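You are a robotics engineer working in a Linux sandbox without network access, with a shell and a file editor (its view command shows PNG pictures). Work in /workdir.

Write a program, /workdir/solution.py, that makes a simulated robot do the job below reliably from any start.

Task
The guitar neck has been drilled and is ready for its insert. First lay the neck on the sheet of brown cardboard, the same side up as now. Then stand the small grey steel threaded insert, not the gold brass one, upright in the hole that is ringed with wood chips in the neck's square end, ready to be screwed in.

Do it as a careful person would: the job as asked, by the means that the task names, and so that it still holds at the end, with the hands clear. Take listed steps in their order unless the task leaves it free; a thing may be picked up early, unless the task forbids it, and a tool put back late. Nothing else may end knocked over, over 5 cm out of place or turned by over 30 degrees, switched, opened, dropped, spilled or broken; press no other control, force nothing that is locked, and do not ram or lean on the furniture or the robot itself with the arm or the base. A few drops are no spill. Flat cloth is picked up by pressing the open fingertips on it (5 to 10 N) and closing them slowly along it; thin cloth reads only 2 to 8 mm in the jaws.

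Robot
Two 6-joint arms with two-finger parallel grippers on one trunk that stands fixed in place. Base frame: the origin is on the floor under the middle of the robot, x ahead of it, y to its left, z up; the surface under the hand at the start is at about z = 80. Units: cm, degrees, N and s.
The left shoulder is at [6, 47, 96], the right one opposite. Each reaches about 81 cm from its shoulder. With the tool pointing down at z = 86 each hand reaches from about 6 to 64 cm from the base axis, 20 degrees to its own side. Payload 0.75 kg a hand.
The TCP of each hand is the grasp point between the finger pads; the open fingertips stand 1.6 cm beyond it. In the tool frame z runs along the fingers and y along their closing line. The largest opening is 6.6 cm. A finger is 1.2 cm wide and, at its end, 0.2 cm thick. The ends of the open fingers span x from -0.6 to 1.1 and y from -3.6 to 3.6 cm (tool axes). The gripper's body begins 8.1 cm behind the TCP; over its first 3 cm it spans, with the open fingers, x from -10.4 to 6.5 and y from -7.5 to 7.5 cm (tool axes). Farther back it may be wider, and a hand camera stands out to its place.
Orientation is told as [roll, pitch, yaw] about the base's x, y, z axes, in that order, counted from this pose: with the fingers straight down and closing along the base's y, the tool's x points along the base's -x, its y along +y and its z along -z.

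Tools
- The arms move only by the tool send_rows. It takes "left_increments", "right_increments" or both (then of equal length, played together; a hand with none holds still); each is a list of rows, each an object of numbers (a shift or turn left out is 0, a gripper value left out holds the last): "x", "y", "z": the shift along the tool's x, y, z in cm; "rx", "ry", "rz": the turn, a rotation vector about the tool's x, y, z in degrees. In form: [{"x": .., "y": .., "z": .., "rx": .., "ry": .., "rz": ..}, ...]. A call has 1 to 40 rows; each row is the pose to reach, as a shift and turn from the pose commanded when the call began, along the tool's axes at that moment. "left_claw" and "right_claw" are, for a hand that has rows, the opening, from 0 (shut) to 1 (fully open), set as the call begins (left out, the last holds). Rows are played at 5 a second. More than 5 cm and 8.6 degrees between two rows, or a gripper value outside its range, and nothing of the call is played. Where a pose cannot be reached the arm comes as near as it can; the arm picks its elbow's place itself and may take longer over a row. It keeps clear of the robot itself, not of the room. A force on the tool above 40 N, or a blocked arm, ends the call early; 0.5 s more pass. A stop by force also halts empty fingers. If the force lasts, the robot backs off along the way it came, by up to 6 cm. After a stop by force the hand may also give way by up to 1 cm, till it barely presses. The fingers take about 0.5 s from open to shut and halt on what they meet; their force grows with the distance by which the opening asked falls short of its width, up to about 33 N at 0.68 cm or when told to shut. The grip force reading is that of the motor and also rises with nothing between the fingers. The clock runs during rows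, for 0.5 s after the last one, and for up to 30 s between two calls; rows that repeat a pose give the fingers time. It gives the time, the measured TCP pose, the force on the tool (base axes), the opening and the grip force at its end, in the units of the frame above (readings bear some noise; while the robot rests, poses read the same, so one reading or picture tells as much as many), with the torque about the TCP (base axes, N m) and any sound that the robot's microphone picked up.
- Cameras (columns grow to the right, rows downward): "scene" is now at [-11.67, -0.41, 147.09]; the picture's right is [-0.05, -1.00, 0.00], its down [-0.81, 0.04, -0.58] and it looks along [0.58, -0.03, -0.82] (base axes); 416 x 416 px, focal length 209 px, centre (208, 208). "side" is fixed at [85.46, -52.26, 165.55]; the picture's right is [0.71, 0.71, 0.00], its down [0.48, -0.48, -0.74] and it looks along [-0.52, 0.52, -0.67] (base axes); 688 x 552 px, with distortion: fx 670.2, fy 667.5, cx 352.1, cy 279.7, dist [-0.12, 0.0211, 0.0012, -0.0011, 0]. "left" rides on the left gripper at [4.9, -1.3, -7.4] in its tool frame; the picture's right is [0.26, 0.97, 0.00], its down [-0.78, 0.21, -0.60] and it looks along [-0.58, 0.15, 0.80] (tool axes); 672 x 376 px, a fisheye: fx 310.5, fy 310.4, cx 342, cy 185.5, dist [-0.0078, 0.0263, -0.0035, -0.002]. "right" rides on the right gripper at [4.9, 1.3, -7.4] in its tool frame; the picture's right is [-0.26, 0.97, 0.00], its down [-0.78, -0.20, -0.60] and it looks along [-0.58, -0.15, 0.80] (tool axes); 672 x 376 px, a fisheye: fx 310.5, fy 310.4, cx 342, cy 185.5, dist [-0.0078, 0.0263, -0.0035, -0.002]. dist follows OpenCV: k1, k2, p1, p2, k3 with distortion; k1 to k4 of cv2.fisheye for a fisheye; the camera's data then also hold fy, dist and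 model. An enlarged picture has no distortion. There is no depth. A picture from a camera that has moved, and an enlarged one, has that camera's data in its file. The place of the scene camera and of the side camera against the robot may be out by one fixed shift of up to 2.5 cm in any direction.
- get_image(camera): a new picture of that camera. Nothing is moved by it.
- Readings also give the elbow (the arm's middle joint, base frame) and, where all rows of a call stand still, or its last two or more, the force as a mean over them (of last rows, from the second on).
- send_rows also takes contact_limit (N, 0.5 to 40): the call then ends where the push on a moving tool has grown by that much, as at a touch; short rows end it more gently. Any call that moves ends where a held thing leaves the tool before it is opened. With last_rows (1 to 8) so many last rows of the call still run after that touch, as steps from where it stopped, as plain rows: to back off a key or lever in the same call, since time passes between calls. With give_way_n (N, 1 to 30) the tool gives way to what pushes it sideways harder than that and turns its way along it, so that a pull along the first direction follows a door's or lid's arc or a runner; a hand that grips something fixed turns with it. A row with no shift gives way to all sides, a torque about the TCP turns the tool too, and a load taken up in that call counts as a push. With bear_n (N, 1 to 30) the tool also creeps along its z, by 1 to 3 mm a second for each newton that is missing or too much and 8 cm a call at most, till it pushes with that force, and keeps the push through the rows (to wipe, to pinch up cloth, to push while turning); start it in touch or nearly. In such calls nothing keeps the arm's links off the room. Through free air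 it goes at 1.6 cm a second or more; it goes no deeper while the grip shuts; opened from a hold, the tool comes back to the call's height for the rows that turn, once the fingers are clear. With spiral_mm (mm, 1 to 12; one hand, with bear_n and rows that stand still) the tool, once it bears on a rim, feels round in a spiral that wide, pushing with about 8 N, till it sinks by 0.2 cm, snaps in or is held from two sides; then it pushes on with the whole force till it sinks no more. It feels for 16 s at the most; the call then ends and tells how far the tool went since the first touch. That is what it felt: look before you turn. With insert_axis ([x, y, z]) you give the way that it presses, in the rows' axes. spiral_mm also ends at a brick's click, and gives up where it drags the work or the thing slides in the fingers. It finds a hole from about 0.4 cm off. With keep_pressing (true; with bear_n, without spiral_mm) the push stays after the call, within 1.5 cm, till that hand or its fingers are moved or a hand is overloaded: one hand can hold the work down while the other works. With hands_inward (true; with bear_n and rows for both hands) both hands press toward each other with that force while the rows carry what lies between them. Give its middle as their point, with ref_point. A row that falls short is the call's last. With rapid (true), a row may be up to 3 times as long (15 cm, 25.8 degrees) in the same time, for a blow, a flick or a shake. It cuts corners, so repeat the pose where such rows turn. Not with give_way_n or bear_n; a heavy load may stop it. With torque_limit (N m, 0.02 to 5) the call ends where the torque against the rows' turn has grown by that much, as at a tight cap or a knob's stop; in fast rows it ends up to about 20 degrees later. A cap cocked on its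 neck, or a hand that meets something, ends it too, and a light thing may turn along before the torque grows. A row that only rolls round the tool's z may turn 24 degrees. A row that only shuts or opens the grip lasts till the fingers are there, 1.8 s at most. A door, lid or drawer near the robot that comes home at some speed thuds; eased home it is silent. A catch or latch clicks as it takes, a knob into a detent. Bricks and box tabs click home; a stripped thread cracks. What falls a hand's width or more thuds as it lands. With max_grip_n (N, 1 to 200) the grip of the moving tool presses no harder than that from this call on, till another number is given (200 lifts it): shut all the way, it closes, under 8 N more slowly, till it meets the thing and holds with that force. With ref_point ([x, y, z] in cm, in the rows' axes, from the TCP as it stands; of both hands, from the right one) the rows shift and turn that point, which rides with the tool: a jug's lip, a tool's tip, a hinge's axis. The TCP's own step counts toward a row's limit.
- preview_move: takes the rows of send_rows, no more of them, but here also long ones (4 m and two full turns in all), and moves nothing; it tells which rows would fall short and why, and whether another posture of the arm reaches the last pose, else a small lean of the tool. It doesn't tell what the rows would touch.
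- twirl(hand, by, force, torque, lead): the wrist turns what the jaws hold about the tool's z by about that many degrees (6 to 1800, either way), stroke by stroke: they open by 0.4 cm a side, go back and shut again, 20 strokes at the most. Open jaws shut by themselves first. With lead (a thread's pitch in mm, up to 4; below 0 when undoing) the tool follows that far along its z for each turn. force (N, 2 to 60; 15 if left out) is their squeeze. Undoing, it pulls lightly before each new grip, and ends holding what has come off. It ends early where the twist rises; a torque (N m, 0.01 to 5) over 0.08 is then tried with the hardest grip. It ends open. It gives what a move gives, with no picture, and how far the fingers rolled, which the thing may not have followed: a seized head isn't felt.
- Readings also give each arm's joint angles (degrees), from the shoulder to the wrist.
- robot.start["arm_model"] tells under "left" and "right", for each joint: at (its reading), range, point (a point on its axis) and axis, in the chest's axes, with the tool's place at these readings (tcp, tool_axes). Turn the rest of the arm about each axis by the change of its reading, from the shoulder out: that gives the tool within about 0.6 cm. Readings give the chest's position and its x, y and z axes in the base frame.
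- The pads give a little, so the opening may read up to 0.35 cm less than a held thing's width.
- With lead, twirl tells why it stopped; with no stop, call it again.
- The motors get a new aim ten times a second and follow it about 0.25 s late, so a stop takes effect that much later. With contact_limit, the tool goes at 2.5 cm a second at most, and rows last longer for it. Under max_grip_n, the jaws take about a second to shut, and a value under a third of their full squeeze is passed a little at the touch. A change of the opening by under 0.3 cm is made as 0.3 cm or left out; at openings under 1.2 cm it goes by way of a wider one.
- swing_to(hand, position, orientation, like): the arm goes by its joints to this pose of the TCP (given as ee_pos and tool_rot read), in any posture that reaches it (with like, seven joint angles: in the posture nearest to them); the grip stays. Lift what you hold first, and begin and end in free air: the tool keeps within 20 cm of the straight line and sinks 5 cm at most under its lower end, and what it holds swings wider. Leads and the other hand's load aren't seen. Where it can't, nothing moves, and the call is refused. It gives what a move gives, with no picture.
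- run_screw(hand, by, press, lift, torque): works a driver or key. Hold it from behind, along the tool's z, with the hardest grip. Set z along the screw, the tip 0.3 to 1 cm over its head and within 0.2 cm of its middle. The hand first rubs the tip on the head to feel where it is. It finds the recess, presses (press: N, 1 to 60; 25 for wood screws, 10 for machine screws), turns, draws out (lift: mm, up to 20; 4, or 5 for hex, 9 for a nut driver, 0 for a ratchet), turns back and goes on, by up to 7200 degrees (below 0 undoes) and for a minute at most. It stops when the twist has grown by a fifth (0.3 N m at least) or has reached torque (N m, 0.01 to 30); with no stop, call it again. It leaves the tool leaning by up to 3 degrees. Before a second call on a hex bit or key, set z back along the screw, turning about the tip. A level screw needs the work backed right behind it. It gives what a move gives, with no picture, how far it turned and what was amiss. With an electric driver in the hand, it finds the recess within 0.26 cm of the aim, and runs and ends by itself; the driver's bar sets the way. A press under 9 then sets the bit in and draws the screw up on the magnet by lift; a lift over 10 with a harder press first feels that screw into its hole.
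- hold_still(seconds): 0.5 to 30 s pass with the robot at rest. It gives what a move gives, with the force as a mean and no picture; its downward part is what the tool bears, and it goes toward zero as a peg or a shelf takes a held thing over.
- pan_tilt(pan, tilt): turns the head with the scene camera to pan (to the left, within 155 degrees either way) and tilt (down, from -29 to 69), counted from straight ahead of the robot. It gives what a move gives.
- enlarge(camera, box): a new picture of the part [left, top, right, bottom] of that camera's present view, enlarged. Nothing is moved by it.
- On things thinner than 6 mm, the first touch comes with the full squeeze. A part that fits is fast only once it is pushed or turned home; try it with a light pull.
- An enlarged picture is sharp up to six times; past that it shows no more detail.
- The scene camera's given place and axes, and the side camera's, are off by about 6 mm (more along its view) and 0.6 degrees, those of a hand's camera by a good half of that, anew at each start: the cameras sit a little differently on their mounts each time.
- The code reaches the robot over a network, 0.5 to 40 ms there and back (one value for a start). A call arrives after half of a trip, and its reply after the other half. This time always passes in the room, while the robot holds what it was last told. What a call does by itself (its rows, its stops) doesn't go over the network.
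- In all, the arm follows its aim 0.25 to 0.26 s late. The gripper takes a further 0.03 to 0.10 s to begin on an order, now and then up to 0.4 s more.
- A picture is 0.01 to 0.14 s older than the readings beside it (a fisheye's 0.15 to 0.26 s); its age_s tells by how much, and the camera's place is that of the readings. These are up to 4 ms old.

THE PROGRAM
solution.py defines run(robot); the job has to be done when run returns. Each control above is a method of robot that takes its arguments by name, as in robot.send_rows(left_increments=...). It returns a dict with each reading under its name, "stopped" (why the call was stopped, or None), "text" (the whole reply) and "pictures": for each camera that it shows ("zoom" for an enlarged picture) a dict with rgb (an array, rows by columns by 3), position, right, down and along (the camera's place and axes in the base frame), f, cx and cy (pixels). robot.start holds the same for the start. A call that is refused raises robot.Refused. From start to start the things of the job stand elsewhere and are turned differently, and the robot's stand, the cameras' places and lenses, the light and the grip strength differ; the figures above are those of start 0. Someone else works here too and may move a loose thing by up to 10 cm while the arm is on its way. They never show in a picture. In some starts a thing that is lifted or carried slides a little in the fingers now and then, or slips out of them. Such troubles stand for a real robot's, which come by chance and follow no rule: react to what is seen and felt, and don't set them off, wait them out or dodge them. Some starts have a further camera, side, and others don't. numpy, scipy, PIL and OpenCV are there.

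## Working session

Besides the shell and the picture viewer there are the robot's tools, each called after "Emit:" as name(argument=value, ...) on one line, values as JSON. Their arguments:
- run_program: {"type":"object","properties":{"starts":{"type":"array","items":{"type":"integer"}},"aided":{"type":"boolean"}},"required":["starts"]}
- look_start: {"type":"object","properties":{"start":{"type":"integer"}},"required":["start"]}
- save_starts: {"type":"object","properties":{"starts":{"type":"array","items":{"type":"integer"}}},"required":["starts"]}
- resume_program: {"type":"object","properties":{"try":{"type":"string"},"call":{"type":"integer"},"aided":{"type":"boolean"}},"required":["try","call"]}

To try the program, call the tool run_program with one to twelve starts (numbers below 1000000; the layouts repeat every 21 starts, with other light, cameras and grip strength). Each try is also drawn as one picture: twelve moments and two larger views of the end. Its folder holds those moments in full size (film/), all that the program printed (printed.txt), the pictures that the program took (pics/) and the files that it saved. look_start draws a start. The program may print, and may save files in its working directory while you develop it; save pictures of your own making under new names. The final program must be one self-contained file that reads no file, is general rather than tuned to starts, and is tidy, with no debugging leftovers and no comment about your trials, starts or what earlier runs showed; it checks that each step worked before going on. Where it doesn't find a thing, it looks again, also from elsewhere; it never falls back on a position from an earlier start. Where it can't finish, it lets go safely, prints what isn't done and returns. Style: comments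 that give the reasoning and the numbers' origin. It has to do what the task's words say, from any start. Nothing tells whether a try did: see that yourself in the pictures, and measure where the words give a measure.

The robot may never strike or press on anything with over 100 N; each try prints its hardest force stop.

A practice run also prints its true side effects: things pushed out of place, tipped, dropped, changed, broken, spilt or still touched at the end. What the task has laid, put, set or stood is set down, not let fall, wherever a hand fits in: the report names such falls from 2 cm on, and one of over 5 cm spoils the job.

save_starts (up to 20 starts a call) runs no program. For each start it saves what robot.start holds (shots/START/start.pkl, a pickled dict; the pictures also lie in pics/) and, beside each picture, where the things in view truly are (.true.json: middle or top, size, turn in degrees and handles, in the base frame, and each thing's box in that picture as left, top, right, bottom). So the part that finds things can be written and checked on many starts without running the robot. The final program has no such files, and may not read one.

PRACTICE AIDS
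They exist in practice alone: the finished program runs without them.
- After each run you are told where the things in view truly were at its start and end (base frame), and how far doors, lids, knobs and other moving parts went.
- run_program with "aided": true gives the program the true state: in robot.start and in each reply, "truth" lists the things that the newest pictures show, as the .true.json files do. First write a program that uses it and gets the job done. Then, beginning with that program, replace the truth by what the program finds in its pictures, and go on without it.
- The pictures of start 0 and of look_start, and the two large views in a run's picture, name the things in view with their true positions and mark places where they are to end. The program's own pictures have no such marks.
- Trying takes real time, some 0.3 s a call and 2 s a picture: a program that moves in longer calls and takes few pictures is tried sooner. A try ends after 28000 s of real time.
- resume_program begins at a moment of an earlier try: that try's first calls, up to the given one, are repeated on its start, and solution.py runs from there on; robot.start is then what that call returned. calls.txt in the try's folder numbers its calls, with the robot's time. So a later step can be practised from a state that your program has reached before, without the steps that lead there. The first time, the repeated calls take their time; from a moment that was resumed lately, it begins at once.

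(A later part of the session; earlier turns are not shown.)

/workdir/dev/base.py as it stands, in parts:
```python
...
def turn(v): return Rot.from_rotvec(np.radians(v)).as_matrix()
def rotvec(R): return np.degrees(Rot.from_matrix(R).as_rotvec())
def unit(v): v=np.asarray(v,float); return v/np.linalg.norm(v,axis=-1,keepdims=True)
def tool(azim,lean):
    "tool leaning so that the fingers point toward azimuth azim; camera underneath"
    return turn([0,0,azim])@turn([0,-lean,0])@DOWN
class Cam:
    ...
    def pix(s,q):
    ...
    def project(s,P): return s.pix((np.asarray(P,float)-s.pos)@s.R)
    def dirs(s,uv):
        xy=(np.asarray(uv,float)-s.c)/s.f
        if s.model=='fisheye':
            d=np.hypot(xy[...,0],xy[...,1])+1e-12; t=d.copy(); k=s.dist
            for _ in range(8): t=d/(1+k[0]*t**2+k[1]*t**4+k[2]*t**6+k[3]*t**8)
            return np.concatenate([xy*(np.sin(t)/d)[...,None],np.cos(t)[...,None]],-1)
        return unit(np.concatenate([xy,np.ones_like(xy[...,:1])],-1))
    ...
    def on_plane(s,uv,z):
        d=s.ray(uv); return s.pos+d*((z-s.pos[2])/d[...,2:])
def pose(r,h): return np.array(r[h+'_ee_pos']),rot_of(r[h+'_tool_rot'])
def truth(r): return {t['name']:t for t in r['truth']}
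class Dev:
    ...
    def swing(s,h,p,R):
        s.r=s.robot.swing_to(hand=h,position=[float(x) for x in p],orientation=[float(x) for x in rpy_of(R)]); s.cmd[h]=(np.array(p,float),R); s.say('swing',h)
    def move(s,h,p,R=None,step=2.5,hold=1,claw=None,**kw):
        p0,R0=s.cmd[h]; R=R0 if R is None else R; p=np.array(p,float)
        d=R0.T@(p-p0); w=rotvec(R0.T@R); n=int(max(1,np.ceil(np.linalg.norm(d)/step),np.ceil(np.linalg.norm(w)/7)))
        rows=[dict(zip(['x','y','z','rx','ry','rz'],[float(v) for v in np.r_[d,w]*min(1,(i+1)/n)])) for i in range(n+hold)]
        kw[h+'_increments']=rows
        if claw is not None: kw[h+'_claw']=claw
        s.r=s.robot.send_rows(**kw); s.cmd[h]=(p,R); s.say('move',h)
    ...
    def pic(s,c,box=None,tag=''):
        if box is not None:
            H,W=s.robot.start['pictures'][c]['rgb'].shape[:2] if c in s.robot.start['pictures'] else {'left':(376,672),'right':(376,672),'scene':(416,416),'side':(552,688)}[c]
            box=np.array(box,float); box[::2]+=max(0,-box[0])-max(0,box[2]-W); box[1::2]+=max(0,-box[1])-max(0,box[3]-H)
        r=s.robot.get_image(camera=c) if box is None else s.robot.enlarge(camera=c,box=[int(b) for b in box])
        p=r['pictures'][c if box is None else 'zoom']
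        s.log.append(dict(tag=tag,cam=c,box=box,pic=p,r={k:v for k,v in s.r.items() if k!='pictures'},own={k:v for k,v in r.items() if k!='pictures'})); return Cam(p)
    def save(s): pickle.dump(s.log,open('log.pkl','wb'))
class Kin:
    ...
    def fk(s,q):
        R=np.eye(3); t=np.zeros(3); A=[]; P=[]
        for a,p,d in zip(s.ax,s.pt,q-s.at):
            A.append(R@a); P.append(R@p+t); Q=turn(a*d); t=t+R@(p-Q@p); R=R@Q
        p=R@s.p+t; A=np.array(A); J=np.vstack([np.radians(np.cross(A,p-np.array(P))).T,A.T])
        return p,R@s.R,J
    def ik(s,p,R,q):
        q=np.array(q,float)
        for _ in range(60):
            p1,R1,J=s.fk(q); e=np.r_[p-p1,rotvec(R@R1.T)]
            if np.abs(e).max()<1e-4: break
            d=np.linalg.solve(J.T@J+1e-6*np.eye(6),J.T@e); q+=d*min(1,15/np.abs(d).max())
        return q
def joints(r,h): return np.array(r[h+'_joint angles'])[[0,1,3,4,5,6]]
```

```bash
cd /workdir; cat > dev/reg.py <<'EOF'
import sys; sys.path.insert(0,'dev'); from base import *
from scipy.optimize import least_squares
np.set_printoptions(precision=2,suppress=True,linewidth=200)
RES=0.05
def grid(x0,x1,y0,y1,z):
    X,Y=np.meshgrid(np.arange(x0,x1,RES),np.arange(y0,y1,RES),indexing='ij'); return np.stack([X,Y,np.full_like(X,z)],-1)
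def ortho(c,G):
    q=(G-c.pos)@c.R; u=c.pix(q).astype(np.float32); H,W=c.rgb.shape[:2]
    ok=(u[...,0]>1)&(u[...,0]<W-2)&(u[...,1]>1)&(u[...,1]<H-2)&(q[...,2]>0)
    return cv2.remap(c.rgb,u[...,0],u[...,1],cv2.INTER_LINEAR),ok
def hp(im):
    g=np.log(im.astype(np.float32).mean(-1)+10); return cv2.GaussianBlur(g,(0,0),1.3)-cv2.GaussianBlur(g,(0,0),8)
def register(c,G,M,Mok,search=(50,12,5),half=30):
    for sr in search:
        im,ok=ortho(c,G); ok&=(im.max(-1)>100)&(np.linalg.norm(G-c.pos,axis=-1)<2.2*(c.pos[2]-80.4)); ok=cv2.erode(ok.astype(np.uint8),np.ones((21,21)))>0; A=hp(im); P=[];U=[]
        for i in range(half+sr,G.shape[0]-half-sr,24):
            for j in range(half+sr,G.shape[1]-half-sr,24):
                if not(ok[i-half:i+half,j-half:j+half].all() and Mok[i-half:i+half,j-half:j+half].all()): continue
                r=cv2.matchTemplate(M[i-half-sr:i+half+sr,j-half-sr:j+half+sr],A[i-half:i+half,j-half:j+half],cv2.TM_CCOEFF_NORMED)
                a,b=np.unravel_index(r.argmax(),r.shape)
                if r[a,b]<0.4 or not(0<a<2*sr and 0<b<2*sr): continue
                da=.5*(r[a-1,b]-r[a+1,b])/(r[a-1,b]-2*r[a,b]+r[a+1,b]); db=.5*(r[a,b-1]-r[a,b+1])/(r[a,b-1]-2*r[a,b]+r[a,b+1])
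                P.append(G[i,j]+RES*np.array([a-sr+da,b-sr+db,0])); U.append(c.project(G[i,j]))
        if len(P)<8: return None
        P=np.array(P);U=np.array(U); d=c.dirs(U)
        okk,rv,tv,inl=cv2.solvePnPRansac(P-P.mean(0),d[:,:2]/d[:,2:],np.eye(3),None,reprojectionError=0.012,iterationsCount=2000,flags=cv2.SOLVEPNP_AP3P)
        if not okk: return None
        Rm=cv2.Rodrigues(rv)[0]; R0=Rm.T; p0=P.mean(0)-R0@tv[:,0]; inl=inl[:,0]
        f=lambda x:(c.pix((P[inl]-p0-x[:3])@(turn(x[3:])@R0))-U[inl]).ravel()
        o=least_squares(f,np.zeros(6),loss='soft_l1',f_scale=0.4); c.pos=p0+o.x[:3]; c.R=turn(o.x[3:])@R0
    return len(inl),len(P),round(float(np.median(np.abs(o.fun))),2)
def make_map(cams,G):
    M=np.zeros(G.shape[:2],np.float32); W=np.zeros_like(M); C=np.zeros(G.shape,np.uint8)
    for c in cams:
        im,ok=ortho(c,G); C[ok]=im[ok]; ok=cv2.erode(ok.astype(np.uint8),np.ones((21,21)))>0; M+=hp(im)*ok; W+=ok
    return M/np.maximum(W,1),W>0,C
EOF
cat > dev/a2.py <<'EOF'
import sys; sys.path.insert(0,'dev'); from reg import *
L=pickle.load(open('runs/005_start3/log.pkl','rb'))
cams=[Cam(l['pic']) for l in L if l['tag']=='map'][1:]
c=cams[1]; e=[]
for uv,P in [((199,213),(46.5,6.5,81.05)),((317,205),(46.5,-3.5,81.05))]: e.append(np.array(P)-c.on_plane(uv,81.05))
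print(e)
for c in cams: c.pos+=np.mean(e,0)
G=grid(35,68,-22,38,80.4); M,Mok,C=make_map(cams,G); Mok&=G[...,0]>38.6
cv2.imwrite('v/m.png',np.clip(128+M*1500,0,255))
for l in [l for l in L if l['tag']=='h']:
    c=Cam(l['pic']); p0,R0=c.pos.copy(),c.R.copy(); tp,tR=pose(l['r'],'left')
    o=register(c,G,M,Mok); dR=c.R@R0.T; tt=c.pos+dR@(tp-p0)
    print(joints(l['r'],'left'),o,'dcam',c.pos-p0,'dtcp',tt-tp,'rot',rotvec(dR),'tool',tR.T@rotvec(dR))
EOF
python3 dev/a2.py
```

```text
[array([-0.33,  0.68,  0.  ]), array([-0.35,  0.87,  0.  ])]
[48.3 26.5 81.9 -1.2 58.2  3.8] (335, 355, 0.18) dcam [-0.55 -0.09 -0.11] dtcp [-0.27 -0.1   0.17] rot [ 0.2  -2.95 -0.34] tool [-2.09 -1.94  0.84]
[46.1 30.6 75.1 -0.6 60.4  1.1] (345, 345, 0.17) dcam [-0.59 -0.63 -0.38] dtcp [-0.34 -0.7  -0.09] rot [ 0.31 -3.12 -1.  ] tool [-2.12 -1.99  1.55]
[48.3 28.8 81.1 -1.1 57.9  3.8] (260, 261, 0.18) dcam [-0.69 -0.7  -0.48] dtcp [-0.43 -0.77 -0.19] rot [ 0.3  -3.13 -1.11] tool [-2.14 -2.01  1.59]
[51.2 25.2 86.9 -2.  55.8  7.2] (248, 248, 0.18) dcam [-0.73 -0.72 -0.45] dtcp [-0.48 -0.81 -0.16] rot [ 0.18 -3.12 -1.18] tool [-2.03 -2.08  1.64]
[48.7 26.6 81.9 -1.4 57.5  4.2] (329, 329, 0.17) dcam [-0.66 -0.65 -0.37] dtcp [-0.42 -0.73 -0.09] rot [ 0.24 -3.09 -1.06] tool [-2.02 -2.02  1.59]
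[46.2 24.7 87.6 -0.6 55.4  1.4] (261, 272, 0.17) dcam [-0.65 -0.62 -0.38] dtcp [-0.4  -0.7  -0.11] rot [ 0.31 -3.06 -1.15] tool [-2.08 -1.95  1.62]
[48.4 26.6 81.8 -1.1 57.6  3.9] (333, 333, 0.18) dcam [-0.67 -0.63 -0.41] dtcp [-0.43 -0.71 -0.12] rot [ 0.25 -3.12 -1.09] tool [-2.04 -2.04  1.64]
[50.6 31.1 74.4 -1.7 60.7  6.3] (322, 322, 0.16) dcam [-0.69 -0.71 -0.43] dtcp [-0.45 -0.79 -0.14] rot [ 0.23 -3.09 -1.03] tool [-2.03 -2.03  1.56]
[48.6 28.8 81.1 -1.3 57.9  4.1] (260, 260, 0.18) dcam [-0.69 -0.66 -0.4 ] dtcp [-0.43 -0.74 -0.12] rot [ 0.28 -3.1  -1.12] tool [-2.1  -2.    1.58]
[48.6 26.9 77.2 -1.3 64.2  4. ] (457, 457, 0.17) dcam [-0.72 -0.68 -0.39] dtcp [-0.45 -0.75 -0.1 ] rot [ 0.27 -3.15 -1.05] tool [-2.15 -2.04  1.51]
[48.6 26.8 81.2 -1.2 57.8  3.9] (341, 341, 0.18) dcam [-0.67 -0.68 -0.37] dtcp [-0.43 -0.76 -0.08] rot [ 0.26 -3.11 -1.06] tool [-2.05 -2.01  1.61]
[48.6 29.3 84.6 -1.2 51.6  4. ] (160, 161, 0.16) dcam [-0.63 -0.66 -0.42] dtcp [-0.4  -0.75 -0.14] rot [ 0.24 -3.03 -1.17] tool [-1.96 -1.97  1.71]
[48.5 28.8 82.  -1.3 57.4  4.1] (224, 234, 0.16) dcam [-0.68 -0.68 -0.44] dtcp [-0.43 -0.76 -0.17] rot [ 0.32 -3.1  -1.15] tool [-2.13 -1.98  1.6 ]
[ 33.3  10.9 107.7   3.7  49.1 -14. ] (275, 275, 0.16) dcam [-0.6  -0.4  -0.28] dtcp [-0.35 -0.43 -0.03] rot [ 0.73 -3.03 -1.05] tool [-2.36 -1.62  1.62]
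[ 21.5  17.4  96.4   7.1  53.6 -27.2] (257, 257, 0.3) dcam [-0.47 -0.23 -0.  ] dtcp [-0.24 -0.19  0.19] rot [ 1.21 -2.77 -0.78] tool [-2.54 -1.1   1.44]
[45.  30.7 73.9 -0.1 76.5  0. ] (466, 466, 0.2) dcam [-0.71 -0.55 -0.45] dtcp [-0.37 -0.59 -0.23] rot [ 0.28 -2.99 -1.  ] tool [-2.33 -1.92  0.96]
[ 44.9  16.4 104.4   0.2  31.6  -0.4] (8, 9, 0.87) dcam [-4.93 -1.14  9.97] dtcp [-5.48 -0.7   8.86] rot [ 6.08  5.96 -0.69] tool [0.26 8.52 0.64]
[ 44.9  12.9 116.5   0.3   8.1  -0.3] None dcam [ 31.04 -15.52  -0.74] dtcp [18.69 -9.86 -5.75] rot [ 46.82 100.34  -2.19] tool [ 29.21 104.12 -23.88]
[45.2 30.7 73.6 -0.1 76.7 44.8] (365, 418, 0.17) dcam [-0.71 -0.56 -0.39] dtcp [-0.34 -0.59 -0.14] rot [ 0.53 -2.72 -1.1 ] tool [-0.56 -2.73  1.06]
[ 35.8  21.8  95.1  31.1  50.4 -71.5] (10, 12, 0.34) dcam [ 26.02 -28.93   4.42] dtcp [ 18.14 -20.25   2.56] rot [72.55 65.53 -1.56] tool [ 57.78  72.47 -31.12]
[ 44.8  30.8  73.4   0.   76.8 -45.2] (318, 320, 0.17) dcam [-0.72 -0.54 -0.18] dtcp [-0.45 -0.54 -0.13] rot [ 0.11 -2.74 -1.03] tool [-2.75  0.12  0.99]
[42.3 17.5 85.2  0.1 79.6 41.9] (467, 467, 0.19) dcam [-0.84 -0.51 -0.27] dtcp [-0.43 -0.55 -0.01] rot [ 0.58 -2.94 -1.31] tool [-0.63 -2.97  1.22][ WARN:0@0.852] global loadsave.cpp:1063 imwrite_ Unsupported depth image for selected encoder is fallbacked to CV_8U.
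```

```bash
cd /workdir; cat > dev/e2.py <<'EOF'
def run(robot):
    np.set_printoptions(precision=2,suppress=True,linewidth=200)
    D=Dev(robot); D.say=lambda *a:None; out=[]
    for h,sg in (('left',1),('right',-1)):
        K=Kin(robot.start,h)
        def rec(tag):
            q=K.ik(*pose(D.r,h),joints(D.r,h)); qc=K.ik(*D.cmd[h],q); out.append((h,tag,D.r['time_s'],q,qc,pose(D.r,h)[0],D.r[h+'_wrist_force'])); return q,qc
        for rad,lean in ((25,0),(42,0),(56,0),(68,45)):
            az=-sg*35; p=np.array([6+rad*np.cos(np.radians(az)),sg*47+rad*np.sin(np.radians(az)),95]); R=tool(az,lean)
            if rad==25: D.swing(h,p,R)
            else: D.move(h,p,R)
            q,qc=rec('at')
            for s in (1,-1,1):
                P,Q,_=K.fk(qc+s*np.array([1,2,1.5,1,1,1])); D.move(h,P,Q,hold=2); rec('edge%d'%s)
            if rad==56:
                for i in range(3): D.r=robot.hold_still(seconds=2); rec('hold')
                qc=qc+np.array([1,2,1.5,1,1,1])
                for i in range(4):
                    qc=qc+0.05; P,Q,_=K.fk(qc); D.move(h,P,Q,hold=1); rec('small')
                for i in range(6):
                    qc=qc-np.array([.12,.6,.25,.15,.15,.15]); P,Q,_=K.fk(qc); D.move(h,P,Q,hold=1); rec('back')
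        D.move(h,[30,sg*40,105],tool(0,0))
    pickle.dump(out,open('log.pkl','wb'))
EOF
cat dev/base.py dev/e2.py > solution.py
```

```text
(no output)
```

Emit:
run_program(starts=[3,12,16], aided=true)

```text
start 3: the program ran to its end; ended at 94 s after 60 calls; force stops 1, the hardest at 40 N; side effects: none; picture: runs/006_start3/film.png
truly, at the start (base frame, cm): guitar neck middle [31.5, -18.4, 81.3], turned -90.0 degrees; cardboard sheet middle [55.5, 5.5, 80.2], turned 90.0 degrees; steel threaded insert middle [46.5, -3.5, 81.0], turned 90.0 degrees; neck heel hole top [31.5, 8.0, 80.9], turned -90.0 degrees; brass threaded insert middle [46.5, 6.5, 81.0], turned 90.0 degrees; right bench drawer middle [42.2, -13.0, 67.8], slid to 0.0 (shut 0.0, open 34.0)
truly, at the end (base frame, cm): guitar neck middle [31.5, -18.4, 81.3], turned -90.0 degrees; cardboard sheet middle [55.5, 5.5, 80.2], turned 90.0 degrees; steel threaded insert middle [46.5, -3.5, 81.0], turned 90.0 degrees; neck heel hole top [31.5, 8.0, 80.9], turned -90.0 degrees; black neck bolt middle [35.0, 65.0, 83.6], turned -90.0 degrees; mahogany trial block middle [35.0, 65.0, 81.4], turned -90.0 degrees; plywood board middle [62.6, -55.1, 97.8], turned -90.0 degrees; grip mat middle [63.5, -56.5, 97.2], its own corners [[50.2, -36.0, 97.2], [50.2, -76.1, 97.2], [71.0, -77.3, 97.2], [80.0, -36.0, 97.2]], 100% lying open; drill press table middle [64.5, -55.6, 95.4], slid to 0.0 (shut 0.0, open 4.0); drill chuck middle [65.0, -55.0, 118.1], turned to 0.0 degrees (shut 0.0, open 360.0); long hex key middle [48.3, 70.0, 81.0], turned -90.0 degrees; quill lock lever middle [63.9, -47.4, 128.0], turned to 70.0 degrees (shut 0.0, open 70.0); drill press switch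 middle [56.7, -54.3, 133.2], turned to -25.0 degrees (shut -25.0, open 25.0); brass threaded insert middle [46.5, 6.5, 81.0], turned 90.0 degrees
truly, parts that move: right bench drawer slides from 0 (shut) to 340 (open) mm: 0 at the start, 0 to 0 on the way, 0 at the end; left bench drawer slides from 0 (shut) to 340 (open) mm: 0 at the start, 0 to 0 on the way, 0 at the end; sixth tuner post turns from -720 (shut) to 720 (open) degrees: -0 at the start, -0 to -0 on the way, -0 at the end; drill press table slides from 0 (shut) to 40 (open) mm: 0 at the start, 0 to 0 on the way, 0 at the end; drill chuck turns from 0 (shut) to 360 (open) degrees: 0 at the start, 0 to 0 on the way, 0 at the end; quill lock lever turns from 0 (shut) to 70 (open) degrees: 70 at the start, 70 to 70 on the way, 70 at the end; drill press switch turns from -25 (shut) to 25 (open) degrees: -25 at the start, -25 to -25 on the way, -25 at the end

start 12: the program ran to its end; ended at 95 s after 60 calls; force stops 0; side effects: none; picture: runs/006_start12/film.png
truly, at the start (base frame, cm): guitar neck middle [31.5, -18.4, 81.3], turned -90.0 degrees; cardboard sheet middle [55.2, 8.4, 80.2], turned 88.0 degrees; steel threaded insert middle [45.9, -0.3, 81.0], turned 88.0 degrees; neck heel hole top [31.5, 8.0, 80.9], turned -90.0 degrees; brass threaded insert middle [46.2, 9.7, 81.0], turned 88.0 degrees
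truly, at the end (base frame, cm): guitar neck middle [31.5, -18.4, 81.3], turned -90.0 degrees; cardboard sheet middle [55.2, 8.4, 80.2], turned 88.0 degrees; steel threaded insert middle [45.9, -0.3, 81.0], turned 88.0 degrees; neck heel hole top [31.5, 8.0, 80.9], turned -90.0 degrees; black neck bolt middle [35.0, 65.0, 83.6], turned -90.0 degrees; mahogany trial block middle [35.0, 65.0, 81.4], turned -90.0 degrees; plywood board middle [62.6, -55.1, 97.8], turned -90.0 degrees; grip mat middle [63.5, -56.5, 97.2], its own corners [[50.2, -36.0, 97.2], [50.2, -76.1, 97.2], [71.0, -77.4, 97.2], [80.0, -36.0, 97.2]], 100% lying open; drill press table middle [64.5, -55.6, 95.4], slid to 0.0 (shut 0.0, open 4.0); drill chuck middle [65.0, -55.0, 118.1], turned to 0.0 degrees (shut 0.0, open 360.0); long hex key middle [48.3, 70.0, 81.0], turned -90.0 degrees; brass threaded insert middle [46.2, 9.7, 81.0], turned 88.0 degrees; drill press switch middle [56.6, -54.3, 133.2], turned to -25.0 degrees (shut -25.0, open 25.0); quill lock lever middle [63.9, -47.5, 128.0], turned to 70.0 degrees (shut 0.0, open 70.0)
truly, parts that move: sixth tuner post turns from -720 (shut) to 720 (open) degrees: -0 at the start, -0 to -0 on the way, -0 at the end; drill press table slides from 0 (shut) to 40 (open) mm: 0 at the start, 0 to 0 on the way, 0 at the end; drill chuck turns from 0 (shut) to 360 (open) degrees: 0 at the start, 0 to 0 on the way, 0 at the end; drill press switch turns from -25 (shut) to 25 (open) degrees: -25 at the start, -25 to -25 on the way, -25 at the end; quill lock lever turns from 0 (shut) to 70 (open) degrees: 70 at the start, 70 to 70 on the way, 70 at the end

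start 16: the program ran to its end; ended at 93 s after 60 calls; force stops 0; side effects: none; picture: runs/006_start16/film.png
truly, at the start (base frame, cm): guitar neck middle [31.5, -18.4, 81.3], turned -90.0 degrees; cardboard sheet middle [57.7, 6.3, 80.2], turned 90.0 degrees; steel threaded insert middle [48.6, -2.6, 81.0], turned 90.0 degrees; neck heel hole top [31.5, 8.0, 80.9], turned -90.0 degrees; brass threaded insert middle [48.7, 7.4, 81.0], turned 90.0 degrees
truly, at the end (base frame, cm): guitar neck middle [31.5, -18.4, 81.3], turned -90.0 degrees; cardboard sheet middle [57.7, 6.3, 80.2], turned 90.0 degrees; steel threaded insert middle [48.6, -2.6, 81.0], turned 90.0 degrees; neck heel hole top [31.5, 8.0, 80.9], turned -90.0 degrees; black neck bolt middle [35.0, 65.0, 83.6], turned -90.0 degrees; mahogany trial block middle [35.0, 65.0, 81.4], turned -90.0 degrees; plywood board middle [62.6, -55.1, 97.8], turned -90.0 degrees; grip mat middle [63.5, -56.5, 97.2], its own corners [[50.2, -36.0, 97.2], [50.2, -76.1, 97.2], [71.0, -77.3, 97.2], [80.0, -36.0, 97.2]], 100% lying open; drill press table middle [64.5, -55.6, 95.4], slid to 0.0 (shut 0.0, open 4.0); drill chuck middle [65.0, -55.0, 118.1], turned to 0.0 degrees (shut 0.0, open 360.0); long hex key middle [48.3, 70.0, 81.0], turned -90.0 degrees; drill press switch middle [56.7, -54.3, 133.2], turned to -25.0 degrees (shut -25.0, open 25.0); quill lock lever middle [63.9, -47.4, 128.0], turned to 70.0 degrees (shut 0.0, open 70.0); brass threaded insert middle [48.7, 7.4, 81.0], turned 90.0 degrees
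truly, parts that move: sixth tuner post turns from -720 (shut) to 720 (open) degrees: -0 at the start, -0 to -0 on the way, -0 at the end; drill press table slides from 0 (shut) to 40 (open) mm: 0 at the start, 0 to 0 on the way, 0 at the end; drill chuck turns from 0 (shut) to 360 (open) degrees: 0 at the start, 0 to 0 on the way, 0 at the end; drill press switch turns from -25 (shut) to 25 (open) degrees: -25 at the start, -25 to -25 on the way, -25 at the end; quill lock lever turns from 0 (shut) to 70 (open) degrees: 70 at the start, 70 to 70 on the way, 70 at the end
```

```bash
cd /workdir; python3 - <<'EOF'
import pickle,numpy as np
np.set_printoptions(precision=2,suppress=True,linewidth=200)
for s in (3,12,16):
    L=pickle.load(open(f'runs/006_start{s}/log.pkl','rb'))
    for h in('left','right'):
        A=[l for l in L if l[0]==h]; E=[l for l in A if l[1].startswith('edge')]
        for i in range(4):
            lo=E[3*i+2][3]-E[3*i+2][4]; hi=E[3*i+1][3]-E[3*i+1][4]
            print(s,h[0],np.round(E[3*i][3][1:3]),'lo',lo,'hi',hi,int(max(np.linalg.norm(e[6]) for e in E[3*i:3*i+3])))
        if s==12 and h=='left':
            for l in A:
                if l[1] in('hold','small','back'): print('   ',l[1],l[2],l[3],l[3]-l[4],l[5])
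EOF
grep -i -n "stop\|force" runs/006_start3/calls.txt | head
```

```text
3 l [-15. 130.] lo [-0.01 -0.29  0.02 -0.03 -0.14  0.03] hi [0.18 1.38 0.62 0.06 0.48 0.25] 6
3 l [17. 94.] lo [-0.22  0.26 -0.18 -0.07 -0.1  -0.08] hi [0.23 2.31 0.35 0.08 0.43 0.4 ] 6
3 l [50. 38.] lo [-0.03  0.62 -0.15 -0.21  0.22 -0.03] hi [0.17 2.95 0.63 0.1  0.21 0.18] 12
3 l [44. 60.] lo [-0.2   0.29  0.13 -0.16  0.05  0.  ] hi [ 0.1   2.89  1.07  0.25 -0.01 -0.13] 6
3 r [-14. 130.] lo [-0.12 -0.02 -0.21 -0.26 -0.08 -0.09] hi [0.14 1.29 0.69 0.07 0.3  0.1 ] 7
3 r [17. 94.] lo [-0.08  0.08 -0.04 -0.07 -0.26  0.06] hi [0.14 2.27 0.89 0.28 0.33 0.35] 7
3 r [50. 38.] lo [-0.07  0.46 -0.14 -0.22 -0.33  0.02] hi [0.24 3.13 0.35 0.21 0.3  0.16] 32
3 r [45. 60.] lo [-0.03  1.84  0.04 -0.43 -0.12  0.62] hi [ 0.33  4.33  1.25 -0.28  0.1   0.93] 5
12 l [-15. 130.] lo [ 0.29 -0.7   0.31 -0.35 -0.23  0.24] hi [0.41 1.33 0.92 0.17 0.04 0.34] 8
12 l [16. 93.] lo [-0.2   0.31 -0.57 -0.18  0.14 -0.03] hi [ 0.22  2.4   0.69  0.08  0.29 -0.  ] 6
12 l [49. 40.] lo [-0.17  0.29  0.17 -0.13 -0.28 -0.17] hi [ 0.21  2.54  1.46 -0.1  -0.03  0.01] 12
12 l [43. 61.] lo [-0.13  0.12  0.82 -0.06 -0.37 -0.03] hi [ 0.13  2.98  0.73 -0.21  0.55  0.19] 8
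    hold 21.6 [35.89 49.86 38.31  0.87 96.76  0.83] [-0.13  0.3   0.37 -0.13 -0.27 -0.13] [50.44 14.49 91.84]
    hold 24.1 [35.91 49.86 38.49  0.88 96.68  0.86] [-0.1   0.3   0.55 -0.12 -0.35 -0.11] [50.4  14.49 91.75]
    hold 26.6 [35.94 49.88 38.6   0.88 96.65  0.89] [-0.07  0.32  0.66 -0.12 -0.39 -0.07] [50.36 14.48 91.67]
    small 27.5 [35.93 49.98 38.63  0.88 96.71  0.88] [-0.13  0.37  0.64 -0.17 -0.38 -0.13] [50.33 14.51 91.56]
    small 28.5 [35.95 50.02 39.08  0.89 96.73  0.9 ] [-0.17  0.35  1.04 -0.21 -0.41 -0.17] [50.19 14.59 91.31]
    small 29.4 [35.99 50.13 38.88  0.9  96.93  0.94] [-0.17  0.41  0.79 -0.25 -0.26 -0.17] [50.16 14.56 91.31]
    small 30.4 [36.04 50.07 39.01  0.9  96.85  0.99] [-0.18  0.3   0.87 -0.3  -0.39 -0.17] [50.12 14.53 91.3 ]
    back 31.3 [36.04 50.12 38.51  1.   97.09  1.01] [-0.05  0.96  0.62 -0.05  0.    0.  ] [50.16 14.45 91.5 ]
    back 32.2 [36.04 50.16 37.78  0.89 97.29  1.  ] [ 0.07  1.59  0.14 -0.01  0.35  0.14] [50.32 14.38 91.83]
    back 33.2 [36.   50.04 38.04  0.78 96.85  0.94] [0.15 2.08 0.65 0.03 0.06 0.23] [50.43 14.4  91.8 ]
    back 34.1 [35.81 50.08 37.6   0.66 96.66  0.73] [0.08 2.71 0.46 0.06 0.02 0.17] [50.73 14.46 91.98]
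    back 35.0 [35.72 49.84 36.86  0.55 96.95  0.73] [ 0.11  3.07 -0.03  0.1   0.46  0.32] [50.93 14.47 92.59]
    back 36.0 [35.68 49.09 36.77  0.13 96.78  0.64] [ 0.18  2.93  0.13 -0.17  0.44  0.38] [51.14 14.55 93.35]
12 r [-14. 130.] lo [-0.26 -0.07 -0.08 -0.25 -0.07 -0.03] hi [0.18 0.94 0.82 0.29 0.53 0.05] 7
12 r [17. 94.] lo [-0.16  0.37 -0.53 -0.08  0.14 -0.11] hi [0.18 2.13 0.84 0.19 0.01 0.13] 6
12 r [50. 37.] lo [-0.27  1.02 -0.19 -0.12  0.06 -0.16] hi [ 0.15  2.69  1.29  0.21 -0.09  0.08] 13
12 r [44. 60.] lo [-0.3   0.58  0.34 -0.21 -0.25 -0.03] hi [-0.09  2.24  1.67 -0.17 -0.25  0.17] 14
16 l [-14. 130.] lo [-0.52 -0.02  0.23 -0.17 -0.52 -0.34] hi [-0.45  1.53  0.9   0.09 -0.16 -0.28] 7
16 l [17. 93.] lo [ 0.11 -0.28  0.29 -0.28 -0.23  0.01] hi [0.16 2.21 0.77 0.08 0.1  0.14] 7
16 l [50. 39.] lo [-0.05  1.14 -1.14 -0.31  0.2   0.14] hi [0.37 3.16 0.17 0.   0.16 0.38] 21
16 l [44. 61.] lo [-0.41 -0.16  0.93 -0.05 -0.39 -0.4 ] hi [-0.11  2.76  0.38  0.59  0.53 -0.48] 20
16 r [-15. 130.] lo [-0.01  0.21 -0.33 -0.16 -0.29 -0.22] hi [-0.09  1.51  0.5   0.08  0.38 -0.13] 6
16 r [17. 93.] lo [ 0.13  0.24 -0.18 -0.36 -0.07  0.35] hi [ 0.47  2.28  0.39 -0.03  0.42  0.57] 6
16 r [50. 38.] lo [-0.12  0.07  0.68 -0.32 -0.76  0.05] hi [-0.06  3.    0.01  0.12  0.07 -0.23] 35
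16 r [44. 61.] lo [-0.24 -0.    0.75 -0.41 -0.37  0.02] hi [0.29 3.05 0.77 0.   0.35 0.21] 6
```

```bash
cd /workdir; cat > dev/e3.py <<'EOF'
def run(robot):
    np.set_printoptions(precision=2,suppress=True,linewidth=200)
    D=Dev(robot); D.say=lambda *a:None; out=[]; h='left'; K=Kin(robot.start,h)
    def rec(tag):
        q=K.ik(*pose(D.r,h),joints(D.r,h)); qc=K.ik(*D.cmd[h],q); out.append((h,tag,D.r['time_s'],q,qc,pose(D.r,h)[0],D.cmd[h][0].copy(),pose(D.r,h)[1],D.r['text']))
    R=tool(-35,15); p=np.array([50,18,97.]); D.swing(h,p,R); rec('swing')
    p=p-[0,0,5]; D.move(h,p,R,hold=2); rec('down')
    for i in range(5): D.move(h,p,R,hold=1); rec('zero')
    for i in range(6): p=p-[0,0,.04]; D.move(h,p,R,hold=1); rec('z.04')
    for i in range(6): p=p-[0,0,.2]; D.move(h,p,R,hold=1); rec('z.2')
    for i in range(6): p=p+[.06,.08,0]; D.move(h,p,R,hold=1); rec('side.1')
    for i in range(6): p=p-[.06,.08,0]; D.move(h,p,R,hold=1); rec('side-.1')
    for i in range(4): D.r=robot.hold_still(seconds=3); rec('hold')
    for i in range(3): D.move(h,p,R,hold=10); rec('zerolong')
    p=p*[1,1,0]+[0,0,85]; D.move(h,p,R,hold=1,claw=0); rec('low')
    p=p-[0,0,6]; D.move(h,p,R,step=.25,hold=0,contact_limit=6); rec('touch')
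    D.r=robot.hold_still(seconds=1); rec('hold')
    for i in range(5): p=p+[0,0,.7]; D.move(h,p,R,hold=1); rec('up.7')
    pickle.dump(out,open('log.pkl','wb'))
EOF
cat dev/base.py dev/e3.py > solution.py
```

```text
(no output)
```

Emit:
run_program(starts=[12])

```text
start 12: the program ran to its end; ended at 63 s after 46 calls; force stops 0; side effects: none; picture: runs/007_start12/film.png
truly, at the start (base frame, cm): guitar neck middle [31.5, -18.4, 81.3], turned -90.0 degrees; cardboard sheet middle [55.2, 8.4, 80.2], turned 88.0 degrees; steel threaded insert middle [45.9, -0.3, 81.0], turned 88.0 degrees; neck heel hole top [31.5, 8.0, 80.9], turned -90.0 degrees; brass threaded insert middle [46.2, 9.7, 81.0], turned 88.0 degrees
truly, at the end (base frame, cm): guitar neck middle [31.5, -18.4, 81.3], turned -90.0 degrees; cardboard sheet middle [55.2, 8.4, 80.2], turned 88.0 degrees; steel threaded insert middle [45.9, -0.3, 81.0], turned 88.0 degrees; neck heel hole top [31.5, 8.0, 80.9], turned -90.0 degrees; brass threaded insert middle [46.2, 9.7, 81.0], turned 88.0 degrees; pencil middle [84.5, 30.0, 80.4], turned -90.0 degrees; walnut trial block middle [88.5, 14.0, 81.4], turned -84.0 degrees; neck ferrule middle [90.0, 24.2, 80.6], turned -90.0 degrees; neck ferrule middle [90.0, 27.0, 80.6], turned -90.0 degrees; maple offcut middle [87.5, 1.5, 80.9], turned -97.0 degrees; neck ferrule middle [92.8, 24.2, 80.6], turned -90.0 degrees; neck ferrule middle [92.8, 27.0, 80.6], turned -90.0 degrees; neck bolt middle [92.0, 31.4, 80.8], turned -160.0 degrees
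```

```bash
cd /workdir; python3 - <<'EOF'
import pickle,numpy as np,glob
np.set_printoptions(precision=2,suppress=True,linewidth=200)
L=pickle.load(open(sorted(glob.glob('runs/*/log.pkl'))[-1],'rb'))
for l in L: print(l[1],l[2],'lag',l[3]-l[4],l[5],'e',l[5]-l[6])
print([x for l in L if l[1]=='touch' for x in l[8].split('\n') if not x.startswith(('right','chest'))])
EOF
```

```text
swing 1.5 lag [ 0.2   0.39  0.57 -0.14  0.84  0.34] [49.49 18.17 96.23] e [-0.51  0.17 -0.77]
down 2.8 lag [ 0.12  0.15  0.17 -0.2   0.07  0.32] [49.87 18.02 91.75] e [-0.13  0.02 -0.25]
zero 3.7 lag [ 0.07  0.2   0.16 -0.07  0.14  0.2 ] [49.86 18.04 91.71] e [-0.14  0.04 -0.29]
zero 4.7 lag [ 0.06  0.24  0.17 -0.07  0.09  0.19] [49.87 18.04 91.67] e [-0.13  0.04 -0.33]
zero 5.6 lag [ 0.06  0.23  0.24 -0.06  0.02  0.18] [49.86 18.05 91.64] e [-0.14  0.05 -0.36]
zero 6.5 lag [ 0.04  0.29  0.19 -0.06  0.12  0.16] [49.86 18.07 91.61] e [-0.14  0.07 -0.39]
zero 7.5 lag [ 0.04  0.28  0.27 -0.06  0.05  0.16] [49.85 18.08 91.58] e [-0.15  0.08 -0.42]
z.04 8.4 lag [ 0.04  0.38  0.21 -0.07  0.11  0.16] [49.85 18.08 91.48] e [-0.15  0.08 -0.48]
z.04 9.3 lag [ 0.04  0.37  0.19 -0.07  0.14  0.16] [49.85 18.08 91.46] e [-0.15  0.08 -0.46]
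z.04 10.3 lag [ 0.04  0.35  0.17 -0.07  0.18  0.16] [49.85 18.08 91.44] e [-0.15  0.08 -0.44]
z.04 11.2 lag [ 0.03  0.37  0.13 -0.06  0.2   0.16] [49.86 18.08 91.41] e [-0.14  0.08 -0.43]
z.04 12.2 lag [ 0.03  0.33  0.15 -0.06  0.22  0.15] [49.85 18.09 91.39] e [-0.15  0.09 -0.41]
z.04 13.1 lag [ 0.02  0.33  0.11 -0.06  0.26  0.15] [49.86 18.09 91.37] e [-0.14  0.09 -0.39]
z.2 14.0 lag [ 0.03  0.35 -0.04 -0.09  0.2   0.26] [49.94 18.04 91.25] e [-0.06  0.04 -0.31]
z.2 15.0 lag [ 0.02  0.21  0.27 -0.09  0.12  0.26] [49.84 18.11 91.  ] e [-0.16  0.11 -0.36]
z.2 15.9 lag [ 0.01  0.27  0.06 -0.09  0.36  0.25] [49.86 18.11 90.84] e [-0.14  0.11 -0.32]
z.2 16.9 lag [ 0.02  0.18  0.07 -0.09  0.24  0.26] [49.89 18.08 90.73] e [-0.11  0.08 -0.23]
z.2 17.8 lag [-0.    0.2  -0.05 -0.08  0.36  0.24] [49.92 18.08 90.58] e [-0.08  0.08 -0.18]
z.2 18.7 lag [ 0.    0.21 -0.14 -0.08  0.33  0.24] [49.96 18.05 90.42] e [-0.04  0.05 -0.14]
side.1 19.7 lag [ 0.13  0.26 -0.08 -0.09  0.32  0.28] [49.93 18.05 90.34] e [-0.13 -0.03 -0.22]
side.1 20.6 lag [ 0.14  0.26 -0.03 -0.09  0.28  0.28] [49.98 18.13 90.32] e [-0.14 -0.03 -0.24]
side.1 21.5 lag [ 0.16  0.2   0.12 -0.1   0.18  0.3 ] [50.   18.22 90.29] e [-0.18 -0.02 -0.27]
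side.1 22.5 lag [ 0.12  0.28  0.15 -0.09  0.17  0.26] [50.06 18.34 90.2 ] e [-0.18  0.02 -0.36]
side.1 23.4 lag [ 0.14  0.24  0.25 -0.1   0.1   0.28] [50.09 18.42 90.18] e [-0.21  0.02 -0.38]
side.1 24.4 lag [ 0.18  0.31  0.15 -0.12  0.24  0.34] [50.13 18.47 90.17] e [-0.23 -0.01 -0.39]
side-.1 25.3 lag [ 0.05  0.33  0.17 -0.08  0.2   0.19] [50.13 18.48 90.14] e [-0.17  0.08 -0.42]
side-.1 26.2 lag [-0.08  0.35  0.18 -0.04  0.17  0.04] [50.13 18.49 90.12] e [-0.11  0.17 -0.44]
side-.1 27.2 lag [-0.22  0.37  0.24  0.    0.09 -0.12] [50.13 18.51 90.07] e [-0.05  0.27 -0.49]
side-.1 28.1 lag [-0.29  0.44  0.15  0.02  0.21 -0.2 ] [50.1  18.48 90.05] e [-0.02  0.32 -0.51]
side-.1 29.0 lag [-0.19  0.45  0.13  0.11  0.22 -0.16] [49.98 18.3  90.05] e [-0.08  0.22 -0.51]
side-.1 30.0 lag [-0.17  0.46  0.17  0.11  0.17 -0.14] [49.91 18.21 90.02] e [-0.09  0.21 -0.54]
hold 33.5 lag [-0.1   0.51  0.22 -0.03  0.07  0.01] [49.9  18.19 89.96] e [-0.1   0.19 -0.6 ]
hold 37.0 lag [-0.08  0.6   0.14 -0.04  0.15  0.04] [49.89 18.17 89.91] e [-0.11  0.17 -0.65]
hold 40.5 lag [-0.05  0.6   0.25 -0.05  0.05  0.07] [49.86 18.16 89.86] e [-0.14  0.16 -0.7 ]
hold 44.1 lag [-0.05  0.61  0.31 -0.02 -0.02 -0.05] [49.85 18.16 89.82] e [-0.15  0.16 -0.74]
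zerolong 46.8 lag [-0.03  0.72  0.12 -0.03  0.15 -0.01] [49.86 18.13 89.81] e [-0.14  0.13 -0.75]
zerolong 49.5 lag [-0.03  0.74  0.15 -0.03  0.1  -0.02] [49.86 18.13 89.78] e [-0.14  0.13 -0.78]
zerolong 52.3 lag [-0.02  0.74  0.19 -0.03  0.06 -0.01] [49.85 18.13 89.76] e [-0.15  0.13 -0.8 ]
low 53.6 lag [-0.07 -0.01  0.15  0.14  0.26 -0.17] [49.87 18.12 84.9 ] e [-0.13  0.12 -0.1 ]
touch 57.0 lag [-0.01 -3.07 -1.17 -0.21  4.33  0.18] [50.11 17.98 82.05] e [ 0.11 -0.02  3.05]
hold 58.5 lag [-0.06 -3.08 -1.2  -0.05  4.47  0.02] [50.09 18.   82.06] e [0.09 0.   3.06]
up.7 59.5 lag [-0.01 -2.27 -1.14 -0.12  4.1   0.2 ] [49.95 18.06 82.02] e [-0.05  0.06  2.32]
up.7 60.4 lag [-0.03 -1.64 -0.88  0.04  4.02 -0.04] [49.68 18.22 82.02] e [-0.32  0.22  1.62]
up.7 61.3 lag [-0.06 -1.29 -1.04  0.02  4.34 -0.06] [49.6  18.31 82.47] e [-0.4   0.31  1.37]
up.7 62.3 lag [-0.09 -1.34 -1.2   0.04  4.44 -0.09] [49.65 18.3  83.29] e [-0.35  0.3   1.49]
up.7 63.2 lag [-0.11 -1.19 -1.61  0.03  4.8  -0.1 ] [49.71 18.28 84.05] e [-0.29  0.28  1.55]
['time_s: 57.0', 'left_ee_pos: [50.11, 17.98, 82.05]', 'left_tool_rot: [0.1, -14.9, -35.0]', 'left_wrist_force: [-6.1, 3.7, -1.2]', 'left_moment: [-0.2, -0.4, 0.02]', 'left_opening: 0.0', 'left_grasp_force: 19.2', 'left_joint angles: [33.2, 35.1, 0.0, 86.6, 0.6, 43.4, -2.2]', 'left_elbow: [24.49, 34.89, 117.11]', "left joints allow a turn about the tool's z of: [170.0, -170.0]", 'head pan, tilt: [-3.8, 42.0]', "stopped in row 14 (left hand): the force on the tool changed by as much as was asked; the commanded pose now lies on the row's line, as far along as the tool got"]
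```

```bash
cd /workdir; cat >> dev/base.py <<'EOF'
class Arm:
    def __init__(s,D,h):
        s.D=D; s.h=h; s.K=Kin(D.robot.start,h); s.bias=np.zeros((2,6)); s.way=np.ones(6); s.shoulder=s.K.pt[1]
    def pose(s): return pose(s.D.r,s.h)
    def q(s): return s.K.ik(*s.pose(),joints(s.D.r,s.h))
    def lag(s,q,way):
        p,R,_=s.K.fk(q); r=np.hypot(*(p-20*R[:,2]-s.shoulder)[:2])
        lo=np.array([-.17,.25,-.02,-.15,-.12,-.1]); hi=np.array([.19,.85+.033*r,.75,.15,.3,.2])
        return np.where(way>0,lo+s.bias[0],hi+s.bias[1])
    def rows(s,p,R,step=2.5,hold=1):
        p0,R0=s.pose(); w=rotvec(R@R0.T); n=int(max(1,np.ceil(np.linalg.norm(p-p0)/step),np.ceil(np.linalg.norm(w)/5)))
        q=s.q(); cp,cR=s.D.cmd[s.h]; rows=[]; s.q0=q; last=q.copy(); s.moved=np.zeros(6,bool)
        for i in range(1,n+1):
            q=s.K.ik(p0+(p-p0)*i/n,turn(w*i/n)@R0,q); d=q-last; big=np.abs(d)>np.array([.03,.08,.12,.08,.08,.1])
            s.way=np.where(big,np.sign(d),s.way); last=np.where(big,q,last); s.moved|=big
            P,Q,_=s.K.fk(q-s.lag(q,s.way)); rows.append(dict(zip(['x','y','z','rx','ry','rz'],map(float,np.r_[cR.T@(P-cp),rotvec(cR.T@Q)]))))
        s.goal=q; s.next=(P,Q); s.line=[(cp+cR@np.array([r['x'],r['y'],r['z']]),cR@turn([r['rx'],r['ry'],r['rz']])) for r in [dict(x=0,y=0,z=0,rx=0,ry=0,rz=0)]+rows]
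        return rows+[rows[-1]]*hold
    def move(s,p,R=None,step=2.5,hold=1,claw=None,learn=True,**kw):
        p=np.array(p,float); R=s.R if R is None else R; s.R=R
        kw[s.h+'_increments']=s.rows(p,R,step,hold)
        if claw is not None: kw[s.h+'_claw']=claw
        s.D.r=s.D.robot.send_rows(**kw); s.D.cmd[s.h]=s.next
        if s.D.r['stopped']:
            import re; k=min(int(re.search(r'row (\d+)',s.D.r['stopped']).group(1)),len(s.line)-1); a,b=s.line[k-1][0],s.line[k][0]; u=unit(b-a)
            s.D.cmd[s.h]=(a+u*((s.pose()[0]-a)@u),s.line[k][1])
        elif learn:
            e=np.clip(s.q()-s.goal,-1,1)*.8*s.moved; s.bias[0]+=e*(s.way>0); s.bias[1]+=e*(s.way<0)
        P,Q=s.pose(); print('mv',s.h,s.D.r['time_s'],P,'e',np.round(P-p,2),np.round(rotvec(Q@R.T),1),'F',s.D.r[s.h+'_wrist_force'],s.D.r[s.h+'_opening'],s.D.r[s.h+'_grasp_force'],(s.D.r['stopped'] or '')[:60])
    def settle(s,p,R=None,tol=.05,n=5,**kw):
        for i in range(n):
            s.move(p,R,**kw); e=s.pose()[0]-p
            if np.hypot(e[0],e[1])<tol and abs(e[2])<2*tol: break
    def grip(s,claw,n=5,**kw):
        kw[s.h+'_increments']=[{}]*n; kw[s.h+'_claw']=claw; s.D.r=s.D.robot.send_rows(**kw); print('grip',s.D.r[s.h+'_opening'],s.D.r[s.h+'_grasp_force'],s.pose()[0],s.D.r['stopped'])
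EOF
cat > dev/e4.py <<'EOF'
def run(robot):
    np.set_printoptions(precision=2,suppress=True,linewidth=200)
    D=Dev(robot); T=truth(robot.start); s=np.array(T['steel threaded insert']['centre']); hole=np.array(T['neck heel hole']['top'])
    D.swing('right',[30,-30,105],tool(0,0)); A=Arm(D,'left')
    R=tool(-50,22); D.swing('left',s+[0,0,12],R)
    A.move(s+[0,0,8],R); D.pic('left',tag='hover')
    D.pic('left',[200,55,280,135],'tipL'); D.pic('left',[410,110,490,190],'tipR')
    A.grip(0.); D.pic('left',[290,70,400,180],'shut'); A.grip(.45); D.pic('left',[270,50,420,200],'half')
    dp=np.array([-.43,-.75,-.1]); dR=turn([.27,-3.1,-1.1]); R=dR.T@R; Rt=dR@R
    tip=s+[0,0,.15]; g=tip-1.45*Rt[:,2]-dp
    A.settle(g+[0,0,2],R); D.pic('left',[270,50,420,200],'above')
    A.settle(g+[0,0,.5],R); A.settle(g,R); D.pic('left',[290,70,400,180],'at')
    A.grip(0,8,max_grip_n=15); c=D.pic('left',[290,70,400,180],'held'); print(truth(D.log[-1]['own']).get('steel threaded insert'))
    A.move(g+[0,0,6]); D.pic('left',[290,70,400,180],'lifted'); print(truth(D.log[-1]['own']).get('steel threaded insert'))
    A.move(hole+[0,0,7]); A.settle(hole+(g-s)+[0,0,3.5]); D.pic('left',[290,70,400,180],'overhole'); print(truth(D.log[-1]['own']).get('steel threaded insert'),hole)
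    D.save(); pickle.dump((D.cmd,A.bias,A.way,A.R),open('state.pkl','wb'))
EOF
cat dev/base.py dev/e4.py > solution.py
cat > dev/mont.py <<'EOF'
import sys,pickle,glob,cv2,numpy as np
def mont(ims,cols,h,out='v/m.png',labels=None):
    t=[]
    for i,im in enumerate(ims):
        im=cv2.resize(im,(im.shape[1]*h//im.shape[0],h),interpolation=cv2.INTER_AREA).copy()
        if labels: cv2.putText(im,str(labels[i]),(4,16),0,.55,(255,0,0),2)
        t.append(im)
    rows=[np.hstack(t[i:i+cols]) for i in range(0,len(t),cols)]; W=max(r.shape[1] for r in rows)
    cv2.imwrite(out,np.vstack([np.pad(r,((0,0),(0,W-r.shape[1]),(0,0))) for r in rows]))
if __name__=='__main__':
    f=sorted(glob.glob('runs/*/log.pkl'))[-1] if sys.argv[1]=='-' else sys.argv[1]+'/log.pkl'
    L=[l for l in pickle.load(open(f,'rb')) if len(sys.argv)<5 or l['tag'] in sys.argv[4].split(',')]
    mont([l['pic']['rgb'][:,:,::-1] for l in L],int(sys.argv[2]),int(sys.argv[3]),labels=[l['tag'] for l in L])
EOF
```

```text
(no output)
```

Emit:
run_program(starts=[3], aided=true)

```text
start 3: the program crashed; ended at 8 s after 11 calls; force stops 0; side effects: none; picture: runs/008_start3/film.png
truly, at the start (base frame, cm): guitar neck middle [31.5, -18.4, 81.3], turned -90.0 degrees; cardboard sheet middle [55.5, 5.5, 80.2], turned 90.0 degrees; steel threaded insert middle [46.5, -3.5, 81.0], turned 90.0 degrees; neck heel hole top [31.5, 8.0, 80.9], turned -90.0 degrees; brass threaded insert middle [46.5, 6.5, 81.0], turned 90.0 degrees; right bench drawer middle [42.2, -13.0, 67.8], slid to 0.0 (shut 0.0, open 34.0)
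truly, at the end (base frame, cm): guitar neck middle [31.5, -18.4, 81.3], turned -90.0 degrees; cardboard sheet middle [55.5, 5.5, 80.2], turned 90.0 degrees; steel threaded insert middle [46.5, -3.5, 81.0], turned 90.0 degrees; neck heel hole top [31.5, 8.0, 80.9], turned -90.0 degrees; brass threaded insert middle [46.5, 6.5, 81.0], turned 90.0 degrees; plywood board middle [62.6, -55.1, 97.8], turned -90.0 degrees; grip mat middle [63.5, -56.5, 97.2], its own corners [[50.2, -36.0, 97.2], [50.2, -76.1, 97.2], [71.0, -77.3, 97.2], [80.0, -36.0, 97.2]], 100% lying open; maple offcut middle [87.5, 1.5, 80.9], turned -97.0 degrees; drill press table middle [64.5, -55.6, 95.4], slid to 0.0 (shut 0.0, open 4.0); pine block middle [88.5, -13.0, 81.7], turned -85.0 degrees; quill lock lever middle [63.9, -47.4, 128.0], turned to 70.0 degrees (shut 0.0, open 70.0); drill chuck middle [65.0, -55.0, 118.1], turned to 0.0 degrees (shut 0.0, open 360.0)
truly, parts that move: right bench drawer slides from 0 (shut) to 340 (open) mm: 0 at the start, 0 to 0 on the way, 0 at the end; drill press table slides from 0 (shut) to 40 (open) mm: 0 at the start, 0 to 0 on the way, 0 at the end; quill lock lever turns from 0 (shut) to 70 (open) degrees: 70 at the start, 70 to 70 on the way, 70 at the end; drill chuck turns from 0 (shut) to 360 (open) degrees: 0 at the start, 0 to 0 on the way, 0 at the end
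swing right t 1.5 p [ 30.07 -29.74 104.31] err [ 0.07  0.26 -0.69] [-0.9  1.5 -0.2] F [11.7, 9.2, 6.6] op 6.6 0.0  []
swing left t 3.1 p [46.34 -3.12 91.96] err [-0.16  0.38 -1.04] [1.2 1.1 0.5] F [-19.0, 23.5, -2.7] op 6.6 0.1  []
mv left 4.3 [46.43 -3.5  88.95] e [-0.07  0.   -0.05] [ 0.   0.1 -0. ] F [20.9, -25.1, 0.6] 6.6 0.0 
grip 0.0 25.8 [46.38 -3.55 89.03] None
grip 3.01 0.1 [46.35 -3.53 89.08] None
Traceback (most recent call last):
  File "solution.py", line 129, in run
    A.settle(g+[0,0,2],R); D.pic('left',[270,50,420,200],'above')
    ~~~~~~~~^^^^^^^^^^^^^
  File "solution.py", line 115, in settle
    s.move(p,R,**kw); e=s.pose()[0]-p
    ~~~~~~^^^^^^^^^^
  File "solution.py", line 106, in move
    s.D.r=s.D.robot.send_rows(**kw); s.D.cmd[s.h]=s.next
          ~~~~~~~~~~~~~~~~~~~^^^^^^
Refused: row 1 steps farther than a row can; nothing moved
```

```bash
cd /workdir; python3 dev/mont.py - 3 420 tipL,tipR,shut,half,above,at,held,lifted,overhole
```

```text
Traceback (most recent call last):
  File "/workdir/dev/mont.py", line 12, in <module>
    L=[l for l in pickle.load(open(f,'rb')) if len(sys.argv)<5 or l['tag'] in sys.argv[4].split(',')]
                                                                  ~^^^^^^^
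TypeError: tuple indices must be integers or slices, not str
```

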